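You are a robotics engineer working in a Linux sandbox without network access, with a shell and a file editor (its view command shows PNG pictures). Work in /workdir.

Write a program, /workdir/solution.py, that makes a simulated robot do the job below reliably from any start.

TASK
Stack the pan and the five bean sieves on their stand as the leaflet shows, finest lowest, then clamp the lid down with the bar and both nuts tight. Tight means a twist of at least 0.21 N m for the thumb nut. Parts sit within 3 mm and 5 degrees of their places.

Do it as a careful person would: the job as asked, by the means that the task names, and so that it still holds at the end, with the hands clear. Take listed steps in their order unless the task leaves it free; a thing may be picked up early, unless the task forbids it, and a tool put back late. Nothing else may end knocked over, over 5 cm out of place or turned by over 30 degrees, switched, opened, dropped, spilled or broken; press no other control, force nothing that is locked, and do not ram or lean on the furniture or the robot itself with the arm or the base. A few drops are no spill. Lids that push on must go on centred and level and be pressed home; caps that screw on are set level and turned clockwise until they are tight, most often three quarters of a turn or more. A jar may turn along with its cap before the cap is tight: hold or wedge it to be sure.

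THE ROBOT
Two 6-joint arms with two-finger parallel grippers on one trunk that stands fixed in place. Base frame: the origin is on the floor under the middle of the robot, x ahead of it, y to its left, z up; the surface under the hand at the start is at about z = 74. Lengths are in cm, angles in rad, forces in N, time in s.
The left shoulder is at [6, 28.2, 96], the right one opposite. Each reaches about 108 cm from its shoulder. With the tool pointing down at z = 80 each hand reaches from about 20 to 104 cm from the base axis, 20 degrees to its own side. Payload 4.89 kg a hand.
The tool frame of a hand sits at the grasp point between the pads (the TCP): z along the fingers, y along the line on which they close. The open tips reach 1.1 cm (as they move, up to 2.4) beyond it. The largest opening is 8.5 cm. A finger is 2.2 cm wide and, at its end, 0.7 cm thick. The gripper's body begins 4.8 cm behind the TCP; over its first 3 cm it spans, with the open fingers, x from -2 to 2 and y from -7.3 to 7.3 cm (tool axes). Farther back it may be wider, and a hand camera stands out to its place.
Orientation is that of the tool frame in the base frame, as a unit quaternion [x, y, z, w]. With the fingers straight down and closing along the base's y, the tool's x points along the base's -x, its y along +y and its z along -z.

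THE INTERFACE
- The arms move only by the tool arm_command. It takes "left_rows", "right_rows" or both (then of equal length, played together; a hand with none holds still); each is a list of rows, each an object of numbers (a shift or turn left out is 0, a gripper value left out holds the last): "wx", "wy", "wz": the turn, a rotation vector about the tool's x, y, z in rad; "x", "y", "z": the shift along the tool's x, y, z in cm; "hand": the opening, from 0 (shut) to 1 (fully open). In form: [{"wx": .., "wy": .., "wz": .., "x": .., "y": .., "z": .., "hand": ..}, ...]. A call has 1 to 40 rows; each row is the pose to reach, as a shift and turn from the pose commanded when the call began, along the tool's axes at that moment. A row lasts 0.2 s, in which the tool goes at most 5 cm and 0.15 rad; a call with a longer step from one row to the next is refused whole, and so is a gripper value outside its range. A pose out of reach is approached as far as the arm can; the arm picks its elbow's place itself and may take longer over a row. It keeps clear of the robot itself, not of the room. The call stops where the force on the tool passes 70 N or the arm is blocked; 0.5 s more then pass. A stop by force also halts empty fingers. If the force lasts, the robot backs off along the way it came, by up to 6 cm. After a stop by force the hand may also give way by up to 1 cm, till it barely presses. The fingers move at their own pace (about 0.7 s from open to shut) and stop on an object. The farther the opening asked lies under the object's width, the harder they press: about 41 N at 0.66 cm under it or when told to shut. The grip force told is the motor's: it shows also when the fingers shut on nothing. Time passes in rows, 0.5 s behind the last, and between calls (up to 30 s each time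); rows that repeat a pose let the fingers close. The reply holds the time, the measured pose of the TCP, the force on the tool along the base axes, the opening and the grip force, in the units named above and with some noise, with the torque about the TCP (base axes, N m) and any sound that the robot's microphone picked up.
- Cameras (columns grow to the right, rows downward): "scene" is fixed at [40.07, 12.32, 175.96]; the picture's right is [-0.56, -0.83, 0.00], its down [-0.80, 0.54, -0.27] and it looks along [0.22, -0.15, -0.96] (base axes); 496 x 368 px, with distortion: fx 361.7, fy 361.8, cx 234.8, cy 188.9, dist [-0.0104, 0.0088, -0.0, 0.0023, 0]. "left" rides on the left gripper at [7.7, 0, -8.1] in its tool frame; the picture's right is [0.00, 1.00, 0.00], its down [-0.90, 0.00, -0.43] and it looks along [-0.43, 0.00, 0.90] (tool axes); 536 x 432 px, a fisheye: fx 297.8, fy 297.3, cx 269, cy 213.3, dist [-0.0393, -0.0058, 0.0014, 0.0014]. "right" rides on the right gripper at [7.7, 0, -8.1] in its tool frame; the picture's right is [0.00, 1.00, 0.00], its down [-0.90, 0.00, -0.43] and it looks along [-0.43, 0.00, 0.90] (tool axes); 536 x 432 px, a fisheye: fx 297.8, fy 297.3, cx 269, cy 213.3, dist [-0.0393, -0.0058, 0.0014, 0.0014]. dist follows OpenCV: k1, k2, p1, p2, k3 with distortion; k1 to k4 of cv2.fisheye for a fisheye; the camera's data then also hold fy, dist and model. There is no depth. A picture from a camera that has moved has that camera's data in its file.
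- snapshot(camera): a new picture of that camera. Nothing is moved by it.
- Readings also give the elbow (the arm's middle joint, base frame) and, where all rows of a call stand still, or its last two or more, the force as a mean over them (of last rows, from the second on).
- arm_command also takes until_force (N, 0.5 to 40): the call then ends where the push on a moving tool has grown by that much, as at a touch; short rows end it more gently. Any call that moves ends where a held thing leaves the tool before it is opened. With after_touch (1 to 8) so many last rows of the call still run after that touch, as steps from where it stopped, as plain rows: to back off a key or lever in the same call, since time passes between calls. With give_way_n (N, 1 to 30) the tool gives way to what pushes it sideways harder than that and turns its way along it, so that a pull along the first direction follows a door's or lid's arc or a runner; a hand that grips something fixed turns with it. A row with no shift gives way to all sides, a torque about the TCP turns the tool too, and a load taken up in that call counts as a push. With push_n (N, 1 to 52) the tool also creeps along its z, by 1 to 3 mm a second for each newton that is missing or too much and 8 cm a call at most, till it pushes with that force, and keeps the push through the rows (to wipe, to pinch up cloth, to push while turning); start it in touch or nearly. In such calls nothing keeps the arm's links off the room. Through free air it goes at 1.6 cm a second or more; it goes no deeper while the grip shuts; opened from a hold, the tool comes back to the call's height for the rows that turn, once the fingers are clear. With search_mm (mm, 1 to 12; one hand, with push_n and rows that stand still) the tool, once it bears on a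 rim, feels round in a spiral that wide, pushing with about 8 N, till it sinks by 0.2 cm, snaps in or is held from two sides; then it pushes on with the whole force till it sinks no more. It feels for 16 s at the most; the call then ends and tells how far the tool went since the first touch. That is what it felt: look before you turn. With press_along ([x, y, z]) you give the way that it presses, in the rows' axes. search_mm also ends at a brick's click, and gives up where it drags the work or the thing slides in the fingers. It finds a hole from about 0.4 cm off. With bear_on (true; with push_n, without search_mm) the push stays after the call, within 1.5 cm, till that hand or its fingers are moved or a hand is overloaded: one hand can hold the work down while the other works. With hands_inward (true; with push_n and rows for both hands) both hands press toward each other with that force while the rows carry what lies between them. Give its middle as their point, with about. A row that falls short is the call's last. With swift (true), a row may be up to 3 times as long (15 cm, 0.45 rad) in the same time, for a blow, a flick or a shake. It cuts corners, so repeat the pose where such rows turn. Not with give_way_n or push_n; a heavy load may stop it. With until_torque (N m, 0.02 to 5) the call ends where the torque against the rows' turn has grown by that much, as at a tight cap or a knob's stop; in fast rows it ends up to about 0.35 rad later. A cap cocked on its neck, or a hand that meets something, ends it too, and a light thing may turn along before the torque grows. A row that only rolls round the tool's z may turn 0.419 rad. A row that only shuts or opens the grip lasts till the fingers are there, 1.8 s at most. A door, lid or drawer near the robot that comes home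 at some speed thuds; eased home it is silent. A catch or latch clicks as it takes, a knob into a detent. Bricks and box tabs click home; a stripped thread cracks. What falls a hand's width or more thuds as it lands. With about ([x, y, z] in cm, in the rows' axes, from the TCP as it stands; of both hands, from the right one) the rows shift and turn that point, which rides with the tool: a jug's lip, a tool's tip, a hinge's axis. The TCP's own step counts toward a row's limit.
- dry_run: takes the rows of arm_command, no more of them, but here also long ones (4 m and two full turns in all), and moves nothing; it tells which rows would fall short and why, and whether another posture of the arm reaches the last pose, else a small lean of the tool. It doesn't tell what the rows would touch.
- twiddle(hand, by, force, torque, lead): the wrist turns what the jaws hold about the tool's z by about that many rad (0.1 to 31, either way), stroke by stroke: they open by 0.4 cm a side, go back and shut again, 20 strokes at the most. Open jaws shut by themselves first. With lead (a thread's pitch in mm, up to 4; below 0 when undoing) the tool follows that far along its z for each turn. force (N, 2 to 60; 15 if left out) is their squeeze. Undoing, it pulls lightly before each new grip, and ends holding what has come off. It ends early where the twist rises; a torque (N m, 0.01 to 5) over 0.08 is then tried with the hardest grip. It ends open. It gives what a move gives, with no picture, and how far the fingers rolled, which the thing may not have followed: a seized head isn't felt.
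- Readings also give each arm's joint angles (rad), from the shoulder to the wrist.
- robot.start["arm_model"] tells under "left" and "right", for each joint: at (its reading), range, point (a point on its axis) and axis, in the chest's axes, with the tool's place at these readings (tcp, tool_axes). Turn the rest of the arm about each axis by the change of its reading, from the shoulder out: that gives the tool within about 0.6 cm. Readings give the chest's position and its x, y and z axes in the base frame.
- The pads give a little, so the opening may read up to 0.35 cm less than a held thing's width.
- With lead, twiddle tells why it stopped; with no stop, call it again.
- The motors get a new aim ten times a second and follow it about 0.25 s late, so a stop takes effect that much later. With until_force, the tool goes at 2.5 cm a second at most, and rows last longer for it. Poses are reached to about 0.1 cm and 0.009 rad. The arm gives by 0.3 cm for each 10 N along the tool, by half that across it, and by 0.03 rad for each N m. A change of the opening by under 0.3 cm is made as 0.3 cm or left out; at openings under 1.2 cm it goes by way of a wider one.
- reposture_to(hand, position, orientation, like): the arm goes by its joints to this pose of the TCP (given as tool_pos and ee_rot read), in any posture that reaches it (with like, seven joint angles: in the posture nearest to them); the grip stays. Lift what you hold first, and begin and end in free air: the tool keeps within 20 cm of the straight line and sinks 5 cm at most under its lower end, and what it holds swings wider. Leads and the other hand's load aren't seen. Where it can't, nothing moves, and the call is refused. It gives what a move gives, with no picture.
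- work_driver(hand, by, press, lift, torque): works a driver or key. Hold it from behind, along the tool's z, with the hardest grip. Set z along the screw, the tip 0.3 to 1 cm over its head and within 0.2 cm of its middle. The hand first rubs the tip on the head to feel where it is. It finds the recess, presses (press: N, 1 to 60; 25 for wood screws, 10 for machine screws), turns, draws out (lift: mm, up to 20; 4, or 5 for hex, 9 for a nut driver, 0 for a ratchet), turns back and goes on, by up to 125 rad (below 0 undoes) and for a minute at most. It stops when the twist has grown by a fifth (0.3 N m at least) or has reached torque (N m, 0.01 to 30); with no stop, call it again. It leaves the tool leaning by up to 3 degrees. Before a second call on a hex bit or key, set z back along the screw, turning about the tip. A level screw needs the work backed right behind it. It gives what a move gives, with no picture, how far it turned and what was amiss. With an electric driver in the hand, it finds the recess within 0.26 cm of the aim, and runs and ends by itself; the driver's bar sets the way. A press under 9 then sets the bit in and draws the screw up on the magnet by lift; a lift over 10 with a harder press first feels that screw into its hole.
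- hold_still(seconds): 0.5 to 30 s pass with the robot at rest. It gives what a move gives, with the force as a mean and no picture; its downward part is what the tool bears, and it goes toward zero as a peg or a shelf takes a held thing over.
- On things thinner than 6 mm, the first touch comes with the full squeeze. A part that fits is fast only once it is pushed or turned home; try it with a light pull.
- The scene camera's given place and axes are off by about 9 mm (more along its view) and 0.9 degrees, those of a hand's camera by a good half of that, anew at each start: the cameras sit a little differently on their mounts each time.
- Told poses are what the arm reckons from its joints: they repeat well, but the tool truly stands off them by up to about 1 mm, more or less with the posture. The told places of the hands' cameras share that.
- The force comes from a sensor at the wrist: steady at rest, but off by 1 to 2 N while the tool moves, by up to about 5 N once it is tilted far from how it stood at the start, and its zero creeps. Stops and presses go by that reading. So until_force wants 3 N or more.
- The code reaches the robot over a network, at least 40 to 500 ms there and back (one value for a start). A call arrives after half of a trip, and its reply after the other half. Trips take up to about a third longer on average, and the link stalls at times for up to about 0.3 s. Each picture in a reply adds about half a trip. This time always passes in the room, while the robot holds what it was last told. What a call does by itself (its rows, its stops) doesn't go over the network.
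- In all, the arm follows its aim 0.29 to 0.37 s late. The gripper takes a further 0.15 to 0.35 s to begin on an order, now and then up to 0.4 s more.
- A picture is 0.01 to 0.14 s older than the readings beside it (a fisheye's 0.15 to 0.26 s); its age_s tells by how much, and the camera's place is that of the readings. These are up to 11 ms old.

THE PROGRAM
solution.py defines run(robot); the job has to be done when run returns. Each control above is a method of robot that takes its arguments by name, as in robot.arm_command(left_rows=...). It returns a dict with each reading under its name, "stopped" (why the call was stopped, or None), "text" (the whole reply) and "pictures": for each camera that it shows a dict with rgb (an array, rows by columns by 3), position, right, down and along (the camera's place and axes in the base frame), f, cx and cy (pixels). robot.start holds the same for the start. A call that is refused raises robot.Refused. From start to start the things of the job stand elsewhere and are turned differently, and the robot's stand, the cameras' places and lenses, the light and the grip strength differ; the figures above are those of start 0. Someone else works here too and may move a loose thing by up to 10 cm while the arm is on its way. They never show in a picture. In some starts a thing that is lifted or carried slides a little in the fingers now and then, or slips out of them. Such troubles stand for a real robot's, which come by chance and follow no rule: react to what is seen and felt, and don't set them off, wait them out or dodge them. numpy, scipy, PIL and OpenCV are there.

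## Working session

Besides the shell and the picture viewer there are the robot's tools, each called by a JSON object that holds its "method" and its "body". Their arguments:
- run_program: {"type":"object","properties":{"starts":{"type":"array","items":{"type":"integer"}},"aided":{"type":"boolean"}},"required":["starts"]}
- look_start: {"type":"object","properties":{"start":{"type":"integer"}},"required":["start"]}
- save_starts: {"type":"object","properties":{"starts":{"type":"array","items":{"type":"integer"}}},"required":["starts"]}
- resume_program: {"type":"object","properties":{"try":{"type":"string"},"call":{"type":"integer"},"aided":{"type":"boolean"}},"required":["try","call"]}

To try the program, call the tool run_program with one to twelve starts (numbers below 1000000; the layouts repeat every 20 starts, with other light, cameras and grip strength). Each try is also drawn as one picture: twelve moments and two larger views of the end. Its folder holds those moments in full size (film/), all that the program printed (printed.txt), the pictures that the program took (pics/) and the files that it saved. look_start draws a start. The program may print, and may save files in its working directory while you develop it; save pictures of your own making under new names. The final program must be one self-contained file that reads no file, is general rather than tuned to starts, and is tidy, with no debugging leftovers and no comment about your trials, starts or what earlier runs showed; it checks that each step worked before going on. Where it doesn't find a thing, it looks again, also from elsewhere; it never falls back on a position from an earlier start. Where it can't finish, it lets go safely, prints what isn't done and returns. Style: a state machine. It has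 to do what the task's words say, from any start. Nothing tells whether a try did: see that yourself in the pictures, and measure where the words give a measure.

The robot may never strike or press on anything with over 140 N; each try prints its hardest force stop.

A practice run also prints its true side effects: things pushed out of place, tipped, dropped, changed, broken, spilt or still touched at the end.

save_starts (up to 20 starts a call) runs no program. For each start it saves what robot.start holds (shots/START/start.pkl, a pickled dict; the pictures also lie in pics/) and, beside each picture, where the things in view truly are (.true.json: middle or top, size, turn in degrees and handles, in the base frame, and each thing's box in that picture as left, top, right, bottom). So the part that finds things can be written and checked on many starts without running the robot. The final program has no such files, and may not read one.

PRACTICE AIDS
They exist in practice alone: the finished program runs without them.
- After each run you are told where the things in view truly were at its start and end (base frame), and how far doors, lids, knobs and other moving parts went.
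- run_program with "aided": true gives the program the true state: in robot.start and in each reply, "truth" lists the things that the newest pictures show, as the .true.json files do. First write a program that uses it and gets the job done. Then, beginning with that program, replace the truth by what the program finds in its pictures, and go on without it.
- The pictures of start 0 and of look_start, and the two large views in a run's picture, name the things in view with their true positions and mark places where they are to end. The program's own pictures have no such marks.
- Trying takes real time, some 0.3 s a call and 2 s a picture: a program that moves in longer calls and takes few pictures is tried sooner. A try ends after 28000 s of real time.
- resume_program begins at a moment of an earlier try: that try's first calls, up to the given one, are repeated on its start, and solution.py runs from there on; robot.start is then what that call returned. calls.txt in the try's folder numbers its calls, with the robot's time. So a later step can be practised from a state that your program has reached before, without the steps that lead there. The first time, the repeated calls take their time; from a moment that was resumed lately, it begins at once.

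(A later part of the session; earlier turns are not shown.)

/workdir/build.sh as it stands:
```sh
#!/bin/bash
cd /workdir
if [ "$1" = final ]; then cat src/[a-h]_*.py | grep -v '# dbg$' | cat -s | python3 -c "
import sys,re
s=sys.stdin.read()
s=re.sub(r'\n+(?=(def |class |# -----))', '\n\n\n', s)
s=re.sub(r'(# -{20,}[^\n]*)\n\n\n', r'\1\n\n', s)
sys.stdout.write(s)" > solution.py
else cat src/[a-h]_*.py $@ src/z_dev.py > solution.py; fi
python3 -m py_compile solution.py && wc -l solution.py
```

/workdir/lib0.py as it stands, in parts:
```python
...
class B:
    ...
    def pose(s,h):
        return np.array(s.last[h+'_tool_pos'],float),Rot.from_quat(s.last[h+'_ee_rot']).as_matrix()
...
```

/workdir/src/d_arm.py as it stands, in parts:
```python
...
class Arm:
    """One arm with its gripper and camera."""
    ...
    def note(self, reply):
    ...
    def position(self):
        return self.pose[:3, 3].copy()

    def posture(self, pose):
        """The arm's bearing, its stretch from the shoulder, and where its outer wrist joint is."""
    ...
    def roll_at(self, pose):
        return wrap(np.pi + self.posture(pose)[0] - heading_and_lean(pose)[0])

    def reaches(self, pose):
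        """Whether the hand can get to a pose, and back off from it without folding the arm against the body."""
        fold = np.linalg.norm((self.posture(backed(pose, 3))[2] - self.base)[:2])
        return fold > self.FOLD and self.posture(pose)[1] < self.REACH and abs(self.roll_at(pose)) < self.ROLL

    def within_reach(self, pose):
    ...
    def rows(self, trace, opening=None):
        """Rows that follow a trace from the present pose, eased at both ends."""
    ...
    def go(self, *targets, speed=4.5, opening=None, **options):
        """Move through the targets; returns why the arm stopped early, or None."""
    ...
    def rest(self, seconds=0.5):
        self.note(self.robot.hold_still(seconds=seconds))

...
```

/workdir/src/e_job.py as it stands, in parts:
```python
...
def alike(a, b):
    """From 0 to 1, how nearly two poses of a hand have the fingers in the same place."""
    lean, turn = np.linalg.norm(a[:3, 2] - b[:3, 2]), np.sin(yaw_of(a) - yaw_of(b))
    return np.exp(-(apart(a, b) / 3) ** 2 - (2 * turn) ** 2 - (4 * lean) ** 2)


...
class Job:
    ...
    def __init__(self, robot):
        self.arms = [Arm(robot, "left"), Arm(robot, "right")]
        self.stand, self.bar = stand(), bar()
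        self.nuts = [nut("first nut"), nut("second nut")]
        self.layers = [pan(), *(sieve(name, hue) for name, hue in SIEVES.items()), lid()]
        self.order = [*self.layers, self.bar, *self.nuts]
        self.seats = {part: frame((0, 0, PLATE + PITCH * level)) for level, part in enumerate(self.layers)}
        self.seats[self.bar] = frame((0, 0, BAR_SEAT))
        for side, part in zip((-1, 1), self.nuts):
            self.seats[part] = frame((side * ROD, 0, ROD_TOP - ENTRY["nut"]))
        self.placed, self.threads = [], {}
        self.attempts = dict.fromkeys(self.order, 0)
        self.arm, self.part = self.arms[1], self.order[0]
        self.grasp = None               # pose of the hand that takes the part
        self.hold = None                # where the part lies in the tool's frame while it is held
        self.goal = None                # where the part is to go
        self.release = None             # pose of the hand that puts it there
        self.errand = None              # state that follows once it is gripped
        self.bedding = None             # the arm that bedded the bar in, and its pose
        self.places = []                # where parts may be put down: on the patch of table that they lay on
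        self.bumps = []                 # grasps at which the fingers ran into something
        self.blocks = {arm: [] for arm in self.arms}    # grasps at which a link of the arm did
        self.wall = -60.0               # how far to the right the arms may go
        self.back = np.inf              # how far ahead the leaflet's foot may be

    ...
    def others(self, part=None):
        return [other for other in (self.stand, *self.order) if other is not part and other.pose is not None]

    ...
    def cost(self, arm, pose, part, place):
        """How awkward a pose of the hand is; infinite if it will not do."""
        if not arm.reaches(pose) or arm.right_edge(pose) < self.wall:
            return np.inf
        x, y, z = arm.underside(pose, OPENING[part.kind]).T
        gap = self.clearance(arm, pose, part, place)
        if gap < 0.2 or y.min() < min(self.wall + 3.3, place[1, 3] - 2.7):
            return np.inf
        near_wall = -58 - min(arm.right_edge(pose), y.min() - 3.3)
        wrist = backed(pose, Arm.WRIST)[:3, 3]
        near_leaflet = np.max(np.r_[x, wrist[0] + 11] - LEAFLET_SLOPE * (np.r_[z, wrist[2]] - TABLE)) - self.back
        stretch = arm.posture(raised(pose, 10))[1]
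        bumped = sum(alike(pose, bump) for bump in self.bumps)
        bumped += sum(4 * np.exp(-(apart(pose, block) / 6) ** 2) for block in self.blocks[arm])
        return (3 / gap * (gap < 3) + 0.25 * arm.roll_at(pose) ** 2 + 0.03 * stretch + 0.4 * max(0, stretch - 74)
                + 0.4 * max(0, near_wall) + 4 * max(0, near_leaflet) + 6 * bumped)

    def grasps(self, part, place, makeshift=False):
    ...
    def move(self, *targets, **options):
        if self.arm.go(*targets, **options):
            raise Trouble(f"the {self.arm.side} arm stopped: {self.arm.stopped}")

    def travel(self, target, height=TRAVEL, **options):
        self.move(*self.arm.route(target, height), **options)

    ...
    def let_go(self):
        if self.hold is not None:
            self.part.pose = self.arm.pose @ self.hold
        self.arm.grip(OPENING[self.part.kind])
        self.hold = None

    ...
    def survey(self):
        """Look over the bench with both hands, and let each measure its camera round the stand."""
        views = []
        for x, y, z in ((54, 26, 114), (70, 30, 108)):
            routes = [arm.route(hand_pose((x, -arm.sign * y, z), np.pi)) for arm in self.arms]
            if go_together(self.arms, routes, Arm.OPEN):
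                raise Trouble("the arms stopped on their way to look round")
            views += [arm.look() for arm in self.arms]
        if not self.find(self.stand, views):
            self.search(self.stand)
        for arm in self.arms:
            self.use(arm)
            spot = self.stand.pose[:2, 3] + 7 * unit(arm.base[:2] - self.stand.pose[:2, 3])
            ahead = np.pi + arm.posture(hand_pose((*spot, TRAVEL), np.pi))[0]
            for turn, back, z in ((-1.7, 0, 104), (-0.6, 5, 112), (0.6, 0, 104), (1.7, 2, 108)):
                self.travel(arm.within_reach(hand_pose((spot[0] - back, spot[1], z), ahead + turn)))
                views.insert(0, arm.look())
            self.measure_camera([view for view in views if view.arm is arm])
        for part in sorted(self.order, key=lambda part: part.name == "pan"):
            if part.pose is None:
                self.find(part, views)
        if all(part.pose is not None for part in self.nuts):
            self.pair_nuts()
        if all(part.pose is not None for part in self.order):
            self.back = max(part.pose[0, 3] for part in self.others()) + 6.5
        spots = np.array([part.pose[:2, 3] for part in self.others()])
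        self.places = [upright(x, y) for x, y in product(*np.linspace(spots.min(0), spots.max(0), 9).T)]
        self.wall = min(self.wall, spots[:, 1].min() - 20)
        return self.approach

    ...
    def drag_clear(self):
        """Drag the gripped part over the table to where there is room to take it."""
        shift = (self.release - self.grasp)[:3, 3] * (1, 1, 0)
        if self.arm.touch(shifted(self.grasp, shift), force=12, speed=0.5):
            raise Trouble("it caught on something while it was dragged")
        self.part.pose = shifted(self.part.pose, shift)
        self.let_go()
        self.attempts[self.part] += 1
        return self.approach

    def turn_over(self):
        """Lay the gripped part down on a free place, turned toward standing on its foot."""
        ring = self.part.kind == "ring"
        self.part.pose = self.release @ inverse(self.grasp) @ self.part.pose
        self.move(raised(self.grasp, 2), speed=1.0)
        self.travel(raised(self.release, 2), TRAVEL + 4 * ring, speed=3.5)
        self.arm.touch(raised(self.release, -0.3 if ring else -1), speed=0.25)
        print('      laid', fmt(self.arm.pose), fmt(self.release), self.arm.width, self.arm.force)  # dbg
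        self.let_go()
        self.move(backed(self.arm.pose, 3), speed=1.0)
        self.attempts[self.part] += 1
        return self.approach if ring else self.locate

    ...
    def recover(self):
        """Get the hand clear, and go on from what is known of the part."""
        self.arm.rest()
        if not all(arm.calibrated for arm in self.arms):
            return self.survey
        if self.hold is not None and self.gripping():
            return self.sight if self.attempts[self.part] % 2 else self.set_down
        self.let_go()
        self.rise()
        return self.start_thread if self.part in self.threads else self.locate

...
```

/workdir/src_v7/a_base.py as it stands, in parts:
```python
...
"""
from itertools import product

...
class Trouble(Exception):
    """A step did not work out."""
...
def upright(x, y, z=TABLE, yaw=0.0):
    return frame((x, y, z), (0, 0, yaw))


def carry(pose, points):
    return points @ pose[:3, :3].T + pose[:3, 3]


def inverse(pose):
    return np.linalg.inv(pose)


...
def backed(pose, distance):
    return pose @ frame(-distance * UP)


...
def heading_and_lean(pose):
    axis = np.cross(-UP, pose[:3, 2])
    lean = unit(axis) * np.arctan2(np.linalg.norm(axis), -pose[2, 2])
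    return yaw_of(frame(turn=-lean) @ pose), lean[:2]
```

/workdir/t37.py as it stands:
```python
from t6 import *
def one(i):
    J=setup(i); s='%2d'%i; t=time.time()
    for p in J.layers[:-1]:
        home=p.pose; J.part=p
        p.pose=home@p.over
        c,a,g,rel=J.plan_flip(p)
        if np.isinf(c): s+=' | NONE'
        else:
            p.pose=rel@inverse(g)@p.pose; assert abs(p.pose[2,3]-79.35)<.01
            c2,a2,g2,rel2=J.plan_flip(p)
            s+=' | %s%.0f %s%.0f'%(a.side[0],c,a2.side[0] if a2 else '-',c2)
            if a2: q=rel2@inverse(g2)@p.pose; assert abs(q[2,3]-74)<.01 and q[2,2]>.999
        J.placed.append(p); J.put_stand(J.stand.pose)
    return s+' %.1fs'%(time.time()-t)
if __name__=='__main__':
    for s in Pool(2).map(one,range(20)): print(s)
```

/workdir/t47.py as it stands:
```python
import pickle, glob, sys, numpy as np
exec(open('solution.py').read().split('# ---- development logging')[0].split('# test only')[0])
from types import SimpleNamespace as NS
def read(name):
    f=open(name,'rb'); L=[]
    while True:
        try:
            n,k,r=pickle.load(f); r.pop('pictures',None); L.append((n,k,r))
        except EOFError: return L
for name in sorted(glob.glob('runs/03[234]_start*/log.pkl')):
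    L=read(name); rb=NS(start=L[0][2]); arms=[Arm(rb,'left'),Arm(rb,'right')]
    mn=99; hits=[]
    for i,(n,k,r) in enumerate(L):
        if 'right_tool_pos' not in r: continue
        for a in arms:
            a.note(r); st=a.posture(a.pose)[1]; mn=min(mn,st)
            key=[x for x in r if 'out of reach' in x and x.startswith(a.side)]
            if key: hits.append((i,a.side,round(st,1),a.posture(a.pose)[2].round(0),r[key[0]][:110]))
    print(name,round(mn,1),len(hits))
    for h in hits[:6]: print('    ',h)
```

```bash
cd /workdir; for s in 1116 1110; do grep -v "propped\|rolled" runs/035_start$s/dbg.txt | grep -n "blocked short" -B7 -A2 | head -50 | cut -c1-190; echo; done; cat > t51.py <<'E'
exec(open('t47.py').read().split('for name in sorted')[0])
for name in sys.argv[1:]:
    L=read('runs/%s/log.pkl'%name); rb=NS(start=L[0][2]); arms=[Arm(rb,'left'),Arm(rb,'right')]; cnt=0
    for i,(n,k,r) in enumerate(L):
        if 'right_tool_pos' not in r: continue
        for a in arms:
            before=a.pose; a.note(r); rows=k.get(a.side+'_rows')
            key=[x for x in r if 'out of reach' in x and x.startswith(a.side)]
            if key and cnt<8:
                cnt+=1; t=carry(before,np.array([rows[-1][c] for c in 'xyz']))
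                print(i,a.side,'from',before[:3,3].round(0),'aim',t.round(0),'at',a.position.round(0),'z',a.pose[:3,2].round(2),'kn',a.posture(a.pose)[2].round(0),r[a.side+'_joint angles'],r[key[0]][:120])
E
python3 t51.py 035_start1116 035_start1110 035_start1113 035_start1107 035_start1105 035_start1119
```

```text
136-   [207 t=525.8 stopped in row 12 (right hand): the force on the tool changed by as much as was asked; the]
137-      laid (60.53 -37.11 79.64 t -49.7 -0.1 y 179.6) (60.52 -37.17 79.80 t -49.6 0.0 y 180.0) 0.28 [0.7 0.1 2. ]
138-TRUTH green [([56.9, -42.5, 79.4], 90)] [ 56.8 -42.   79.4] 90
139-== approach green right t 531.9 call 211
140-      find green 0.61 (58.50 -42.64 79.35 t -57.3 -0.3 y -179.7)
141-      grasp right (54.34 -37.49 79.80 t 49.6 0.3 y 0.3) cost 8.6 moved 0.70 gap 4.79 _turn2 (53.42 -46.23 78.13 t 24.8 -14.3 y 150.0)
142-== take green right t 545.0 call 215
143:green: the right arm stopped: it is blocked short of its aim
144-== recover green right t 549.9 call 216
145-== locate green right t 554.8 call 219
146-      find green 0.62 (58.56 -42.49 79.35 t -57.2 -2.7 y -177.3)
147-== approach green right t 563.9 call 223
148-      find green 0.68 (58.47 -42.67 79.35 t -57.3 0.2 y 179.8)
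149-      grasp right (54.36 -37.48 79.80 t 49.6 -0.2 y -0.2) cost 9.1 moved 0.17 gap 4.78 _turn2 (46.03 -48.99 78.13 t 24.8 -14.3 y 150.0)
150-== take green right t 579.7 call 227
151:green: the right arm stopped: it is blocked short of its aim
152-== recover green right t 584.5 call 228
153-== locate green right t 589.4 call 231
154-      find green 0.56 (58.54 -42.28 79.35 t -57.2 -3.2 y -176.8)
155-== approach green right t 598.5 call 235
156-      find green 0.74 (58.78 -42.39 79.35 t -57.2 -2.3 y -177.7)
157-      grasp left (54.44 -37.38 79.80 t 49.6 2.0 y 2.3) cost 10.1 moved 0.31 gap 4.70 _turn2 (66.05 13.86 78.13 t 14.3 -24.8 y 120.0)
158-== take green left t 616.0 call 240
159-      grip 0.53 [-0.2  -0.91  4.11] (54.46 -37.37 79.92 t 49.8 1.7 y 3.3)
160-== _turn2 green left t 625.4 call 243
161:green: the left arm stopped: it is blocked short of its aim
162-== recover green left t 629.0 call 245
163:green: the left arm stopped: it is blocked short of its aim
164-== recover green left t 633.1 call 248
165:green: the left arm stopped: it is blocked short of its aim
166-== give_up green left t 636.8 call 251
167-== finish green left t 638.1 call 252
168:green: the left arm stopped: it is blocked short of its aim
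169-== give_up green left t 639.2 call 253
170-== finish green left t 640.5 call 254
171:green: the left arm stopped: it is blocked short of its aim
172-== give_up green left t 641.7 call 255
173-== finish green left t 643.0 call 256
174:green: the left arm stopped: it is blocked short of its aim
175-Not done: the green is not in place; the yellow is not in place; the orange is not in place; the red is not in place; the lid is not in place; the bar is not in place; the first nut is n

27-== take pan right t 76.3 call 40
28-      grip 0.52 [-1.03  0.53  0.29] (74.71 -35.50 78.15 t 24.7 -14.1 y 150.0)
29-== _turn2 pan right t 82.7 call 43
30-   [47 t=95.0 stopped in row 11 (right hand): the force on the tool changed by as much as was asked; the]
31-      laid (44.34 -30.58 80.03 t -49.6 0.0 y 179.5) (44.34 -30.61 79.80 t -49.6 -0.0 y 180.0) 0.52 [-0.3 -0.7  3. ]
32-TRUTH pan [([42.2, -34.6, 79.3], 90)] [ 42.  -35.8  79.3] 90
33-== approach pan right t 100.8 call 51
34:pan: the left arm stopped: it is blocked short of its aim
35-== recover pan left t 113.0 call 54
36-== locate pan left t 115.3 call 56
37-      find pan 0.88 (40.36 -34.66 79.35 t 57.3 -1.3 y -1.3)
38-== approach pan right t 125.3 call 61
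39:pan: the left arm stopped: it is blocked short of its aim
40-== recover pan left t 140.1 call 64
41-== locate pan left t 142.4 call 66
42-      find pan 0.88 (40.39 -34.63 79.35 t 57.3 -1.3 y -1.3)
43-== approach pan right t 152.6 call 71
44:pan: the left arm stopped: it is blocked short of its aim
45-== recover pan left t 167.1 call 74
46-== locate pan left t 169.3 call 76
47-      find pan 0.89 (40.37 -34.65 79.35 t 57.3 -1.2 y -1.2)
48-== approach pan right t 179.6 call 81
49:pan: the left arm stopped: it is blocked short of its aim
50-== recover pan left t 194.1 call 84
51-== locate pan left t 196.3 call 86
52-      find pan 0.88 (40.36 -34.65 79.35 t 57.3 -1.3 y -1.3)
53-== approach pan right t 206.6 call 91
54:pan: the left arm stopped: it is blocked short of its aim
55-== recover pan left t 221.6 call 94
56-== locate pan left t 223.9 call 96
57-      find pan 0.86 (40.37 -34.65 79.35 t 57.3 -1.4 y -1.4)
58-== approach pan right t 234.1 call 101
59:pan: the left arm stopped: it is blocked short of its aim
60-== give_up pan left t 248.6 call 104
61-== finish pan left t 249.8 call 105

216 right from [ 52. -37.  87.] aim [ 52. -38.  81.] at [ 52. -37.  84.] z [ 0.87  0.   -0.5 ] kn [ 21. -48.  87.] [-0.375, 0.89, 0.0, 2.698, 4.604, 1.246, 2.943] row 3 (row 3: the arm would meet the robot's body; short by 0.5 cm and 0.0 rad)
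228 right from [ 52. -38.  87.] aim [ 52. -37.  81.] at [ 52. -38.  84.] z [ 0.87  0.   -0.5 ] kn [ 21. -48.  87.] [-0.387, 0.89, 0.0, 2.7, 4.602, 1.234, 2.936] row 3 (row 3: the arm would meet the robot's body; short by 0.5 cm and 0.0 rad)
245 left from [ 54. -37.  82.] aim [ 60. -13. 108.] at [ 55. -37.  95.] z [ 0.86  0.04 -0.5 ] kn [ 42. -25. 101.] [1.082, 1.143, 0.0, 0.752, 2.534, 2.466, -2.339] row 5 (row 5: the arm would meet the other arm; short by 0.6 cm and 0.0 rad)
248 left from [ 55. -37.  95.] aim [ 55. -37. 104.] at [ 55. -37.  95.] z [ 0.87  0.04 -0.5 ] kn [ 42. -25. 101.] [1.082, 1.147, 0.0, 0.745, 2.527, 2.471, -2.344] row 1 (row 1: the arm would meet the other arm; short by 1.4 cm and 0.0 rad)
251 left from [ 55. -37.  95.] aim [ 55. -37. 104.] at [ 55. -37.  95.] z [ 0.87  0.04 -0.5 ] kn [ 42. -25. 101.] [1.082, 1.147, 0.0, 0.745, 2.527, 2.471, -2.344] row 1 (row 1: the arm would meet the other arm; short by 1.4 cm and 0.0 rad)
253 left from [ 55. -37.  95.] aim [ 48.   1. 106.] at [ 55. -37.  95.] z [ 0.87  0.04 -0.5 ] kn [ 42. -25. 101.] [1.082, 1.147, 0.0, 0.745, 2.527, 2.471, -2.344] row 1 (row 1: the arm would meet the other arm; short by 1.5 cm and 0.0 rad)
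255 left from [ 55. -37.  95.] aim [ 48.   1. 106.] at [ 55. -37.  95.] z [ 0.87  0.04 -0.5 ] kn [ 42. -25. 101.] [1.082, 1.147, 0.0, 0.745, 2.527, 2.471, -2.344] row 1 (row 1: the arm would meet the other arm; short by 1.5 cm and 0.0 rad)
257 left from [ 55. -37.  95.] aim [ 48.   1. 106.] at [ 55. -37.  95.] z [ 0.87  0.04 -0.5 ] kn [ 42. -25. 101.] [1.082, 1.147, 0.0, 0.745, 2.527, 2.471, -2.344] row 1 (row 1: the arm would meet the other arm; short by 1.5 cm and 0.0 rad)
54 left from [ 37.   2. 105.] aim [ 36. -31.  87.] at [ 36. -25. 104.] z [ 0.83  0.   -0.56] kn [ 26. -12. 113.] [1.227, 0.578, 0.0, 1.482, 2.517, 2.461, -1.904] row 11 (row 11: the arm would meet the other arm; short by 1.8 cm and 0.087 rad)
64 left from [ 38.   3. 105.] aim [ 36. -30.  87.] at [ 36. -25. 104.] z [ 0.83 -0.02 -0.56] kn [ 26. -12. 112.] [1.22, 0.576, 0.0, 1.504, 2.578, 2.454, -1.99] row 11 (row 11: the arm would meet the other arm; short by 0.8 cm and 0.035 rad)
74 left from [ 38.   3. 106.] aim [ 36. -30.  87.] at [ 36. -25. 104.] z [ 0.83 -0.01 -0.56] kn [ 26. -12. 112.] [1.22, 0.578, 0.0, 1.501, 2.573, 2.459, -1.991] row 11 (row 11: the arm would meet the other arm; short by 0.7 cm and 0.035 rad)
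84 left from [ 38.   3. 105.] aim [ 36. -30.  87.] at [ 36. -25. 104.] z [ 0.83 -0.02 -0.55] kn [ 26. -12. 112.] [1.222, 0.578, 0.0, 1.504, 2.583, 2.463, -1.997] row 11 (row 11: the arm would meet the other arm; short by 0.7 cm and 0.035 rad)
94 left from [ 38.   3. 105.] aim [ 36. -30.  87.] at [ 36. -25. 104.] z [ 0.83 -0.01 -0.55] kn [ 26. -12. 112.] [1.223, 0.583, 0.0, 1.494, 2.569, 2.464, -1.995] row 11 (row 11: the arm would meet the other arm; short by 0.6 cm and 0.035 rad)
104 left from [ 38.   3. 106.] aim [ 36. -30.  87.] at [ 36. -25. 104.] z [ 0.83 -0.01 -0.55] kn [ 26. -12. 112.] [1.222, 0.583, 0.0, 1.494, 2.569, 2.461, -1.998] row 11 (row 11: the arm would meet the other arm; short by 0.5 cm and 0.017 rad)
```

```bash
cd /workdir; cat > sub.py <<'E'
def sub(path, pairs):
    s=open(path).read()
    for a,b in pairs:
        assert s.count(a)==1,(path,a,s.count(a)); s=s.replace(a,b)
    open(path,'w').write(s)
E
python3 - <<'E'
from sub import sub
sub('src/a_base.py',[("from itertools import product","from itertools import combinations_with_replacement, product")])
sub('src/d_arm.py',[
('''        """Whether the hand can get to a pose, and back off from it without folding the arm against the body."""
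        fold = np.linalg.norm((self.posture(backed(pose, 3))[2] - self.base)[:2])
        return fold > self.FOLD and self.posture(pose)[1] < self.REACH and abs(self.roll_at(pose)) < self.ROLL
''','''        """Whether the hand can get to a pose without meeting the robot's body or the other arm at rest."""
        fold = np.linalg.norm((self.posture(backed(pose, 3))[2] - self.base)[:2])
        across = any(self.sign * y > 0.6 * x - 3 for x, y in (pose[:2, 3], backed(pose, self.WRIST)[:2, 3]))
        return (fold > self.FOLD and not across and self.posture(pose)[1] < self.REACH
                and abs(self.roll_at(pose)) < self.ROLL)
'''),
])
sub('src/e_job.py',[
("""        self.places = [upright(x, y) for x, y in product(*np.linspace(spots.min(0), spots.max(0), 9).T)]
""","""        self.places = [upright(*(a + b) / 2) for a, b in combinations_with_replacement(spots, 2)]
"""),
("""        self.places = []                # where parts may be put down: on the patch of table that they lay on
""","""        self.places = []                # where parts may be put down: where they lay, and in between
"""),
("""        bumped = sum(alike(pose, bump) for bump in self.bumps)
""","""        folded = np.linalg.norm(heading_and_lean(pose)[1]) * max(0, 36 - stretch)
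        bumped = sum(alike(pose, bump) for bump in self.bumps)
"""),
("""                + 0.4 * max(0, near_wall) + 4 * max(0, near_leaflet) + 6 * bumped)
""","""                + folded + 0.4 * max(0, near_wall) + 4 * max(0, near_leaflet) + 6 * bumped)
"""),
("""        if self.arm.go(*targets, **options):
            raise Trouble(f"the {self.arm.side} arm stopped: {self.arm.stopped}")

    def travel(""","""        if self.arm.go(*targets, **options):
            self.blocks[self.arm].append(targets[-1])
            raise Trouble(f"the {self.arm.side} arm stopped: {self.arm.stopped}")

    def travel("""),
("""        self.blocks = {arm: [] for arm in self.arms}    # grasps at which a link of the arm did
""","""        self.blocks = {arm: [] for arm in self.arms}    # poses on the way to which an arm was held up
"""),
("""        ring = self.part.kind == "ring"
        self.part.pose = self.release @ inverse(self.grasp) @ self.part.pose
""","""        ring = self.part.kind == "ring"
        hold = self.hold = inverse(self.grasp) @ self.part.pose
"""),
("""        self.let_go()
        self.move(backed(self.arm.pose, 3), speed=1.0)
""","""        self.let_go()
        self.part.pose = self.release @ hold
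        self.move(backed(self.arm.pose, 3), speed=1.0)
"""),
("""            return self.sight if self.attempts[self.part] % 2 else self.set_down
""","""            return self.sight if self.errand == self.lift and self.attempts[self.part] % 2 else self.set_down
"""),
])
s=open('t6.py').read()
import re
s=re.sub(r"    xs,ys=np.*\n","    sp=np.array([p.pose[:2,3] for p in J.others()]); J.places=[upright(*(a+b)/2) for a,b in combinations_with_replacement(sp,2)]\n",s)
open('t6.py','w').write(s)
s=open('t37.py').read().replace("s+=' | %s%.0f %s%.0f'%(a.side[0],c,a2.side[0] if a2 else '-',c2)","s+=' | %s%.0f %s%.0f st%.0f,%.0f'%(a.side[0],c,a2.side[0] if a2 else '-',c2,a.posture(rel)[1],a2.posture(g2)[1] if a2 else 0)"); open('t37.py','w').write(s)
E
python3 t6.py > o9.txt; diff <(sed 's/ [0-9.]*s$//' o9.txt) <(sed 's/ [0-9.]*s$//' o7_after.txt) && echo same; python3 t37.py
```

```text
19c19
< 18 DRAG bar([-5.  3.] c19 g0.5 lean0.3)bar r c4 g3.3|DRAG fir([-3. -5.] c12 g1.9 lean0.3)fir r c5 g3.3|sec r c5 g9.0|
---
> 18 DRAG bar([-5.  3.] c18 g0.5 lean0.3)bar r c4 g3.3|DRAG fir([-3. -5.] c12 g1.9 lean0.3)fir r c5 g3.3|sec r c5 g9.0|
 0 | r9 r6 st46,40 | l10 r6 st37,40 | r9 r6 st46,40 | l11 r6 st37,40 | l11 r6 st42,54 | l9 l7 st46,48 30.2s
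 1 | r13 r10 st62,35 | l11 l9 st61,40 | r12 r9 st62,35 | l11 l9 st65,52 | l11 l8 st65,52 | l9 r7 st36,47 24.1s
 2 | r12 r5 st37,50 | l10 l8 st55,48 | r12 r5 st37,50 | l11 l8 st58,45 | l11 l8 st58,45 | l10 l8 st41,35 32.1s
 3 | r40 r31 st41,79 | l13 l11 st61,41 | r25 l10 st62,68 | l13 l9 st38,73 | l12 r10 st47,75 | l10 l8 st55,45 17.8s
 4 | r12 r6 st41,57 | l11 l10 st50,44 | r12 r6 st41,57 | l11 l9 st59,44 | l11 l9 st59,44 | l10 l8 st41,41 32.2s
 5 | r12 r8 st38,58 | r12 r8 st39,55 | r12 r8 st39,55 | l12 l9 st72,57 | l12 l9 st72,57 | l9 l7 st53,58 28.6s
 6 | r8 r6 st39,65 | r10 r6 st39,65 | r8 r6 st39,65 | l13 l6 st60,44 | r12 r6 st39,65 | r10 r6 st67,40 23.7s
 7 | r20 r11 st33,42 | l8 l6 st54,56 | r11 r7 st47,72 | l8 l6 st54,56 | l8 l6 st56,59 | l8 l6 st61,55 30.4s
 8 | r15 r9 st40,38 | l8 r6 st42,45 | r11 l6 st44,42 | l9 l6 st59,59 | l9 l6 st59,59 | l8 l6 st50,58 25.5s
 9 | r17 r11 st74,45 | l10 l9 st43,38 | r11 l9 st38,38 | l10 r8 st40,40 | l10 r8 st40,40 | l10 l8 st56,46 18.1s
10 | NONE | l11 l9 st71,43 | r15 r11 st59,76 | l12 l9 st71,43 | l10 r8 st62,71 | l9 l7 st48,36 21.5s
11 | r16 r11 st40,35 | l10 l8 st40,63 | r15 l9 st46,73 | l10 l6 st40,63 | l9 r7 st49,66 | l8 l6 st55,59 31.2s
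12 | r20 r8 st59,43 | l12 l10 st35,62 | r15 l9 st55,69 | l11 l8 st40,71 | l9 r7 st48,60 | l8 l6 st48,70 24.8s
13 | r13 r9 st39,78 | l10 l8 st60,49 | r13 r9 st39,78 | l10 l8 st60,49 | l11 l8 st60,49 | l11 l8 st60,49 32.0s
14 | r17 r11 st37,40 | l9 l7 st48,46 | r13 l8 st39,66 | l9 l7 st38,46 | l9 l7 st38,46 | l9 l7 st38,46 25.7s
15 | r13 r11 st43,71 | r14 r7 st72,44 | r10 r7 st43,71 | l12 r7 st56,71 | l12 r7 st56,71 | r10 r7 st43,71 20.7s
16 | r22 r12 st68,75 | l13 l11 st69,61 | r17 l8 st76,53 | l13 l11 st69,61 | l11 r8 st52,74 | l8 r6 st36,41 25.5s
17 | r14 l10 st37,38 | l10 l9 st40,52 | r13 l8 st37,38 | l10 l8 st52,41 | l10 r8 st44,68 | l10 l7 st45,71 31.0s
18 | r19 l17 st39,35 | l9 l7 st56,35 | r13 l8 st45,42 | l10 l7 st49,43 | l10 l7 st49,43 | l9 l7 st44,47 26.6s
19 | r13 r6 st41,71 | l13 l8 st35,43 | r14 r8 st73,43 | l11 l7 st51,55 | l11 r6 st44,74 | l10 l7 st40,42 32.6s
```

```bash
cd /workdir; ./build.sh src/t_flip.py
```

```text
1868 solution.py
```

{"method": "run_program", "body": {"starts": [1116,1110,1103,1109,1118,1114], "aided": true}}

```text
start 1116: the program ran to its end; ended at 624 s after 257 calls; force stops 0; side effects: none; picture: runs/036_start1116/film.png
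truly, at the start (base frame, cm): sieve stand middle [67.2, -16.6, 85.1], turned -89.0 degrees; silver catch pan middle [77.4, -39.8, 75.8], turned -29.0 degrees; blue sieve middle [73.8, 11.4, 75.8], turned -112.0 degrees; green sieve middle [56.6, -41.8, 75.8], turned 161.0 degrees; yellow sieve middle [92.6, 16.1, 75.8], turned 162.0 degrees; orange sieve middle [83.5, -3.5, 75.8], turned -90.0 degrees; red sieve middle [57.0, 5.2, 75.8], turned 171.0 degrees; sieve lid middle [83.3, -18.7, 75.7], turned 88.0 degrees; black clamp bar middle [51.8, -22.4, 74.6], turned 121.0 degrees; thumb nut middle [49.1, -10.4, 74.8], turned 92.0 degrees; thumb nut middle [61.0, -53.3, 74.8], turned -93.0 degrees; cork stopper middle [65.5, 25.0, 75.1], turned 90.0 degrees; cork stopper middle [72.3, 25.0, 75.1], turned 90.0 degrees; cork stopper middle [65.5, 31.8, 75.1], turned 90.0 degrees; cork stopper middle [79.1, 25.0, 75.1], turned 90.0 degrees; cork stopper middle [72.3, 31.8, 75.1], turned 90.0 degrees
truly, at the end (base frame, cm): sieve stand middle [67.2, -16.6, 85.1], turned -89.0 degrees; silver catch pan middle [67.2, -16.6, 77.8], turned 8.0 degrees; blue sieve middle [67.2, -16.7, 80.6], turned -111.0 degrees; green sieve middle [67.2, -16.7, 83.4], turned 173.0 degrees; yellow sieve middle [92.6, 16.1, 75.8], turned 162.0 degrees; orange sieve middle [83.5, -3.5, 75.8], turned -90.0 degrees; red sieve middle [57.0, 5.2, 75.8], turned 171.0 degrees; sieve lid middle [83.3, -18.7, 75.7], turned 88.0 degrees; black clamp bar middle [51.8, -22.4, 74.6], turned 121.0 degrees; thumb nut middle [49.1, -10.4, 74.8], turned 92.0 degrees; thumb nut middle [61.0, -53.3, 74.8], turned -93.0 degrees; cork stopper middle [65.5, 31.8, 75.1], turned 90.0 degrees
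TRUTH pan [([71.0, 1.5, 79.3], 90)] [70.   1.2 79.3] 90
TRUTH pan [([77.4, -39.7, 75.8], 180)] [ 77.5 -39.7  75.8] 180
INVERTED pan
TRUTH pan [([70.3, 1.3, 79.4], 90)] [70.   1.2 79.4] 90
TRUTH pan [([77.9, -39.6, 75.8], 0)] [ 77.5 -39.7  75.8] 0
TRUTH blue [([75.5, 10.9, 79.4], 90)] [74.5 10.3 79.4] 90
SKIP blue
TRUTH blue [([74.9, 10.7, 75.8], 0)] [74.7 10.6 75.8] 0
TRUTH green [([70.6, 3.3, 79.4], 90)] [71.   3.1 79.3] 90
TRUTH green [([74.4, 10.6, 75.8], 180)] [74.7 10.6 75.8] 180
INVERTED green
TRUTH green [([74.2, 11.1, 79.4], 90)] [74.9 11.  79.3] 90
TRUTH green [([74.7, 10.4, 75.8], 0)] [74.7 10.6 75.8] 0
Not done: the yellow is not in place; the orange is not in place; the red is not in place; the lid is not in p
calls 257 real 629 cpu 74.0

start 1110: the program ran to its end; ended at 728 s after 346 calls; force stops 0; side effects: none; picture: runs/036_start1110/film.png
truly, at the start (base frame, cm): sieve stand middle [60.6, -10.6, 85.1], turned 0.0 degrees; silver catch pan middle [72.6, -40.1, 75.8], turned 91.0 degrees; blue sieve middle [64.0, 6.6, 75.8], turned -101.0 degrees; green sieve middle [55.8, -42.8, 75.8], turned -65.0 degrees; yellow sieve middle [84.2, 14.4, 75.8], turned -89.0 degrees; orange sieve middle [77.9, -0.1, 75.8], turned -91.0 degrees; red sieve middle [42.5, 7.3, 75.8], turned 55.0 degrees; sieve lid middle [77.8, -18.3, 75.7], turned 84.0 degrees; black clamp bar middle [56.5, -27.2, 74.6], turned 179.0 degrees; thumb nut middle [43.7, -5.9, 74.8], turned -26.0 degrees; thumb nut middle [43.3, -13.6, 74.8], turned -59.0 degrees; cork stopper middle [67.3, 31.8, 75.1], turned 90.0 degrees; cork stopper middle [74.1, 31.8, 75.1], turned 90.0 degrees; cork stopper middle [67.3, 25.0, 75.1], turned 90.0 degrees; cork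 stopper middle [74.1, 25.0, 75.1], turned 90.0 degrees; black loupe middle [80.5, 36.0, 76.0], turned 90.0 degrees
truly, at the end (base frame, cm): sieve stand middle [60.6, -10.6, 85.1], turned 0.0 degrees; silver catch pan middle [60.6, -10.6, 77.8], turned 121.0 degrees; blue sieve middle [60.5, -10.6, 80.6], turned -142.0 degrees; green sieve middle [63.3, 11.0, 79.4], turned 47.0 degrees; yellow sieve middle [84.2, 14.4, 75.8], turned -89.0 degrees; orange sieve middle [77.9, -0.1, 75.8], turned -91.0 degrees; red sieve middle [42.5, 7.3, 75.8], turned 55.0 degrees; sieve lid middle [77.8, -18.3, 75.7], turned 84.0 degrees; black clamp bar middle [56.5, -27.2, 74.6], turned 179.0 degrees; thumb nut middle [43.7, -5.9, 74.8], turned -26.0 degrees; thumb nut middle [43.3, -13.6, 74.8], turned -59.0 degrees; cork stopper middle [60.5, 31.8, 75.1], turned 90.0 degrees; oak display block middle [64.5, 55.2, 75.6], turned -90.0 degrees; cork stopper middle [60.5, 25.0, 75.1], turned 90.0 degrees; cork stopper middle [67.3, 31.8, 75.1], turned 90.0 degrees
SKIP pan
TRUTH blue [([63.2, 11.4, 79.4], 90)] [63.6 11.1 79.4] 90
TRUTH blue [([63.0, 10.9, 75.8], 180)] [63.2 10.9 75.8] 180
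INVERTED blue
blue: the fingers did not close on it
TRUTH blue [([64.1, 11.4, 79.3], 90)] [63.6 11.1 79.4] 90
TRUTH blue [([63.3, 10.7, 75.8], 0)] [63.2 10.9 75.8] 0
TRUTH green [([63.2, 11.1, 79.3], 90)] [63.4 11.2 79.3] 90
green: the fingers did not close on it
green: the green is nowhere to be seen
green: the green is nowhere to be seen
Not done: the green is not in place; the yellow is not in place; the orange is not in place; the red is not in
calls 346 real 857 cpu 160.3

start 1103: the program ran to its end; ended at 982 s after 366 calls; force stops 0; side effects: none; picture: runs/036_start1103/film.png
truly, at the start (base frame, cm): sieve stand middle [64.8, -6.4, 85.1], turned -88.0 degrees; silver catch pan middle [77.5, -23.5, 75.8], turned 90.0 degrees; blue sieve middle [63.2, 24.9, 75.8], turned -155.0 degrees; green sieve middle [60.3, -39.4, 75.8], turned -105.0 degrees; yellow sieve middle [77.5, 20.0, 75.8], turned -90.0 degrees; orange sieve middle [78.5, 6.5, 75.8], turned -90.0 degrees; red sieve middle [58.7, 10.9, 75.8], turned -89.0 degrees; sieve lid middle [78.5, -9.5, 75.7], turned 90.0 degrees; black clamp bar middle [47.8, -5.6, 74.6], turned -53.0 degrees; thumb nut middle [59.6, -21.5, 74.8], turned -17.0 degrees; thumb nut middle [64.7, -28.6, 74.8], turned -173.0 degrees; cork stopper middle [67.3, 35.0, 75.1], turned 90.0 degrees; cork stopper middle [74.1, 35.0, 75.1], turned 90.0 degrees; cork stopper middle [67.3, 41.8, 75.1], turned 90.0 degrees; cork stopper middle [60.5, 35.0, 75.1], turned 90.0 degrees; cork stopper middle [74.1, 41.8, 75.1], turned 90.0 degrees
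truly, at the end (base frame, cm): sieve stand middle [64.8, -6.4, 85.1], turned -88.0 degrees; silver catch pan middle [64.8, -6.4, 77.8], turned 114.0 degrees; blue sieve middle [64.8, -6.3, 80.6], turned 178.0 degrees; green sieve middle [45.4, 24.6, 75.8], turned -38.0 degrees; yellow sieve middle [77.5, 20.0, 75.8], turned -90.0 degrees; orange sieve middle [78.5, 6.5, 75.8], turned -90.0 degrees; red sieve middle [58.7, 10.9, 75.8], turned -89.0 degrees; sieve lid middle [78.5, -9.5, 75.7], turned 90.0 degrees; black clamp bar middle [47.8, -5.6, 74.6], turned -53.0 degrees; thumb nut middle [59.6, -21.5, 74.8], turned -17.0 degrees; thumb nut middle [64.7, -28.6, 74.8], turned -173.0 degrees; cork stopper middle [60.5, 41.8, 75.1], turned 90.0 degrees; cork stopper middle [60.5, 35.0, 75.1], turned 90.0 degrees; cork stopper middle [67.3, 41.8, 75.1], turned 90.0 degrees; cork stopper middle [67.3, 35.0, 75.1], turned 90.0 degrees
TRUTH pan [([68.4, -22.6, 79.4], 90)] [ 68.3 -22.3  79.4] 90
TRUTH pan [([77.4, -23.5, 75.8], 180)] [ 77.5 -23.4  75.8] 180
INVERTED pan
TRUTH pan [([68.5, -22.1, 79.4], 90)] [ 68.3 -22.3  79.4] 90
TRUTH pan [([77.4, -23.2, 75.8], 0)] [ 77.5 -23.4  75.8] 0
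green: the right arm stopped: stopped in row 16 (right hand): the held thing left the tool; the commanded pose
INVERTED green
green: it does not stay where it is seen
green: it does not stay where it is seen
green: it does not stay where it is seen
green: it does not stay where it is seen
green: it does not stay where it is seen
green: it does not stay where it is seen
Not done: the green is not in place; the yellow is not in place; the orange is not in place; the red is not in
calls 366 real 1108 cpu 205.8

start 1109: the program ran to its end; ended at 1049 s after 459 calls; force stops 0; side effects: none; picture: runs/036_start1109/film.png
truly, at the start (base frame, cm): sieve stand middle [69.5, -5.0, 85.1], turned -90.0 degrees; silver catch pan middle [82.3, -22.8, 75.8], turned 90.0 degrees; blue sieve middle [45.6, 12.9, 75.8], turned 57.0 degrees; green sieve middle [71.9, -37.7, 75.8], turned -179.0 degrees; yellow sieve middle [76.9, 22.0, 75.8], turned -34.0 degrees; orange sieve middle [83.5, 6.5, 75.8], turned -90.0 degrees; red sieve middle [61.7, 12.7, 75.8], turned -97.0 degrees; sieve lid middle [83.5, -9.5, 75.7], turned 90.0 degrees; black clamp bar middle [50.9, -5.5, 74.6], turned 89.0 degrees; thumb nut middle [71.0, -18.6, 74.8], turned 172.0 degrees; thumb nut middle [58.5, -7.4, 74.8], turned -22.0 degrees; cork stopper middle [65.5, 41.8, 75.1], turned 90.0 degrees; cork stopper middle [72.3, 41.8, 75.1], turned 90.0 degrees; cork stopper middle [65.5, 35.0, 75.1], turned 90.0 degrees; cork stopper middle [72.3, 35.0, 75.1], turned 90.0 degrees; cork stopper middle [79.1, 41.8, 75.1], turned 90.0 degrees
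truly, at the end (base frame, cm): sieve stand middle [69.5, -5.0, 85.1], turned -90.0 degrees; silver catch pan middle [69.5, -5.0, 77.8], turned 115.0 degrees; blue sieve middle [69.5, -5.0, 80.6], turned 24.0 degrees; green sieve middle [45.7, 12.6, 75.8], turned 100.0 degrees; yellow sieve middle [76.9, 22.0, 75.8], turned -34.0 degrees; orange sieve middle [83.5, 6.5, 75.8], turned -90.0 degrees; red sieve middle [61.7, 12.7, 75.8], turned -97.0 degrees; sieve lid middle [83.5, -9.5, 75.7], turned 90.0 degrees; black clamp bar middle [50.9, -5.5, 74.6], turned 89.0 degrees; thumb nut middle [71.0, -18.6, 74.8], turned 172.0 degrees; thumb nut middle [58.5, -7.4, 74.8], turned -22.0 degrees; cork stopper middle [65.5, 41.8, 75.1], turned 90.0 degrees; cork stopper middle [65.5, 35.0, 75.1], turned 90.0 degrees
TRUTH pan [([61.4, -22.1, 79.4], 90)] [ 61.1 -21.6  79.3] 90
TRUTH pan [] [ 61.5 -21.6  75.8] 180
INVERTED pan
TRUTH pan [([60.4, -21.9, 79.4], 90)] [ 60.8 -21.2  79.4] 90
TRUTH pan [([82.2, -22.7, 75.8], 0)] [ 82.1 -22.5  75.8] 0
pan: the arm met something on the way down
TRUTH blue [([45.1, 13.3, 79.4], 90)] [45.4 12.7 79.4] 90
TRUTH blue [([46.0, 13.0, 75.8], 180)] [45.6 13.  75.8] 180
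INVERTED blue
TRUTH blue [([45.1, 12.8, 79.4], 90)] [45.4 12.7 79.3] 90
TRUTH blue [([45.7, 12.9, 75.8], 0)] [45.6 13.  75.8] 0
TRUTH green [([46.5, 12.5, 79.3], 90)] [45.8 13.4 79.4] 90
TRUTH green [([45.7, 12.6, 75.8], 180)] [45.6 13.  75.8] 180
INVERTED green
green: it does not stay where it is seen
green: it does not stay where it is seen
green: it does not stay where it is seen
green: it does not stay where it is seen
green: it does not stay where it is seen
green: it does not stay where it is seen
Not done: the green is not in place; the yellow is not in place; the orange is not in place; the red is not in
calls 459 real 1334 cpu 261.2

start 1118: the program ran to its end; ended at 1242 s after 466 calls; force stops 0; side effects: none; picture: runs/036_start1118/film.png
truly, at the start (base frame, cm): sieve stand middle [58.4, -8.3, 85.1], turned -93.0 degrees; silver catch pan middle [72.4, -35.1, 75.8], turned 82.0 degrees; blue sieve middle [54.4, 15.8, 75.8], turned 84.0 degrees; green sieve middle [40.4, -40.6, 75.8], turned 19.0 degrees; yellow sieve middle [71.5, 17.4, 75.8], turned -76.0 degrees; orange sieve middle [73.0, 0.2, 75.8], turned -90.0 degrees; red sieve middle [36.1, -4.2, 75.8], turned 11.0 degrees; sieve lid middle [72.7, -17.8, 75.7], turned 90.0 degrees; black clamp bar middle [48.0, -12.0, 74.6], turned -90.0 degrees; thumb nut middle [57.5, -22.4, 74.8], turned 42.0 degrees; thumb nut middle [40.6, -20.0, 74.8], turned 84.0 degrees; cork stopper middle [55.5, 30.0, 75.1], turned 90.0 degrees; cork stopper middle [62.3, 30.0, 75.1], turned 90.0 degrees; cork stopper middle [69.1, 30.0, 75.1], turned 90.0 degrees; cork stopper middle [55.5, 36.8, 75.1], turned 90.0 degrees; cork stopper middle [62.3, 36.8, 75.1], turned 90.0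 degrees
truly, at the end (base frame, cm): sieve stand middle [58.4, -8.3, 85.1], turned -93.0 degrees; silver catch pan middle [58.4, -8.2, 77.8], turned 82.0 degrees; blue sieve middle [58.4, -8.2, 80.6], turned 50.0 degrees; green sieve middle [49.4, -31.7, 75.8], turned -61.0 degrees; yellow sieve middle [71.5, 17.4, 75.8], turned -76.0 degrees; orange sieve middle [73.0, 0.2, 75.8], turned -90.0 degrees; red sieve middle [36.1, -4.2, 75.8], turned 11.0 degrees; sieve lid middle [72.7, -17.8, 75.7], turned 90.0 degrees; black clamp bar middle [48.0, -12.0, 74.6], turned -90.0 degrees; thumb nut middle [57.5, -22.4, 74.8], turned 42.0 degrees; thumb nut middle [40.6, -20.0, 74.8], turned 84.0 degrees; cork stopper middle [55.5, 36.8, 75.1], turned 90.0 degrees; cork stopper middle [55.5, 30.0, 75.1], turned 90.0 degrees; cork stopper middle [62.3, 36.8, 75.1], turned 90.0 degrees; oak display block middle [59.5, 60.2, 75.6], turned -90.0 degrees; cork stopper middle [62.3, 30.0, 75.1], turned 90.0 degrees
TRUTH pan [([45.7, 6.1, 79.4], 90)] [45.3  6.3 79.3] 90
TRUTH pan [([45.5, 5.8, 75.8], 180)] [45.3  5.9 75.8] 180
INVERTED pan
TRUTH pan [([45.4, 6.5, 79.4], 90)] [45.6  6.3 79.4] 90
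TRUTH pan [([49.1, -31.7, 75.8], 0)] [ 48.9 -31.6  75.8] 0
green: the right arm stopped: stopped in row 17 (right hand): the held thing left the tool; the commanded pose
TRUTH green [([54.9, 16.1, 79.4], 90)] [54.7 16.3 79.4] 90
TRUTH green [([49.4, -31.7, 75.8], 180)] [ 48.9 -31.6  75.8] 180
INVERTED green
green: it does not stay where it is seen
green: it does not stay where it is seen
green: it does not stay where it is seen
green: it does not stay where it is seen
green: it does not stay where it is seen
green: it does not stay where it is seen
Not done: the green is not in place; the yellow is not in place; the orange is not in place; the red is not in
calls 466 real 1445 cpu 250.1

start 1114: the program ran to its end; ended at 679 s after 306 calls; force stops 0; side effects: none; picture: runs/036_start1114/film.png
truly, at the start (base frame, cm): sieve stand middle [59.7, -13.9, 85.1], turned -91.0 degrees; silver catch pan middle [63.2, -44.6, 75.8], turned 121.0 degrees; blue sieve middle [43.3, 7.6, 75.8], turned 109.0 degrees; green sieve middle [38.2, -36.4, 75.8], turned 177.0 degrees; yellow sieve middle [67.9, 18.5, 75.8], turned -115.0 degrees; orange sieve middle [72.4, 3.7, 75.8], turned -98.0 degrees; red sieve middle [37.3, -11.8, 75.8], turned -174.0 degrees; sieve lid middle [73.5, -14.5, 75.7], turned 90.0 degrees; black clamp bar middle [49.5, -12.8, 74.6], turned -90.0 degrees; thumb nut middle [52.8, -31.3, 74.8], turned -42.0 degrees; thumb nut middle [58.7, 1.5, 74.8], turned -22.0 degrees; cork stopper middle [55.5, 30.0, 75.1], turned 90.0 degrees; cork stopper middle [62.3, 30.0, 75.1], turned 90.0 degrees; cork stopper middle [55.5, 36.8, 75.1], turned 90.0 degrees; cork stopper middle [62.3, 36.8, 75.1], turned 90.0 degrees;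 cork stopper middle [69.1, 30.0, 75.1], turned 90.0 degrees
truly, at the end (base frame, cm): sieve stand middle [59.7, -13.9, 85.1], turned -91.0 degrees; silver catch pan middle [59.6, -13.9, 77.8], turned 97.0 degrees; blue sieve middle [59.6, -13.9, 80.6], turned -98.0 degrees; green sieve middle [59.6, -13.9, 83.4], turned -145.0 degrees; yellow sieve middle [67.9, 18.5, 75.8], turned -115.0 degrees; orange sieve middle [72.4, 3.7, 75.8], turned -98.0 degrees; red sieve middle [37.3, -11.8, 75.8], turned -174.0 degrees; sieve lid middle [73.5, -14.5, 75.7], turned 90.0 degrees; black clamp bar middle [49.5, -12.8, 74.6], turned -90.0 degrees; thumb nut middle [52.8, -31.3, 74.8], turned -42.0 degrees; thumb nut middle [58.7, 1.5, 74.8], turned -22.0 degrees; cork stopper middle [55.5, 36.8, 75.1], turned 90.0 degrees; cork stopper middle [55.5, 30.0, 75.1], turned 90.0 degrees; oak display block middle [59.5, 60.2, 75.6], turned -90.0 degrees; cork stopper middle [62.3, 36.8, 75.1], turned 90.0 degrees; cork stopper middle [62.3, 30.0, 75.1], turned 90.0 degrees
TRUTH pan [([55.9, 13.4, 79.4], 90)] [55.5 13.6 79.4] 90
TRUTH pan [] [55.5 13.2 75.8] 180
INVERTED pan
TRUTH pan [([55.0, 12.8, 79.4], 90)] [55.3 12.9 79.3] 90
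TRUTH pan [([55.8, 13.2, 75.8], 0)] [55.5 13.2 75.8] 0
TRUTH blue [([43.3, 7.8, 79.4], 90)] [43.4  8.1 79.4] 90
TRUTH blue [([43.0, 7.6, 75.8], 180)] [43.2  7.7 75.8] 180
INVERTED blue
blue: the left arm stopped: stopped in row 8 (left hand): the held thing left the tool; the commanded pose is
TRUTH blue [([55.4, 13.7, 79.4], 90)] [55.7 13.6 79.4] 90
TRUTH blue [([43.2, 7.6, 75.8], 0)] [43.2  7.7 75.8] 0
TRUTH green [([55.1, 13.3, 79.4], 90)] [55.5 13.6 79.4] 90
TRUTH green [] [43.2  7.7 75.8] 180
INVERTED green
TRUTH green [([56.2, 13.2, 79.4], 90)] [55.7 13.6 79.4] 90
TRUTH green [([43.3, 7.4, 75.8], 0)] [43.2  7.7 75.8] 0
Not done: the yellow is not in place; the orange is not in place; the red is not in place; the lid is not in p
calls 306 real 788 cpu 100.2
```

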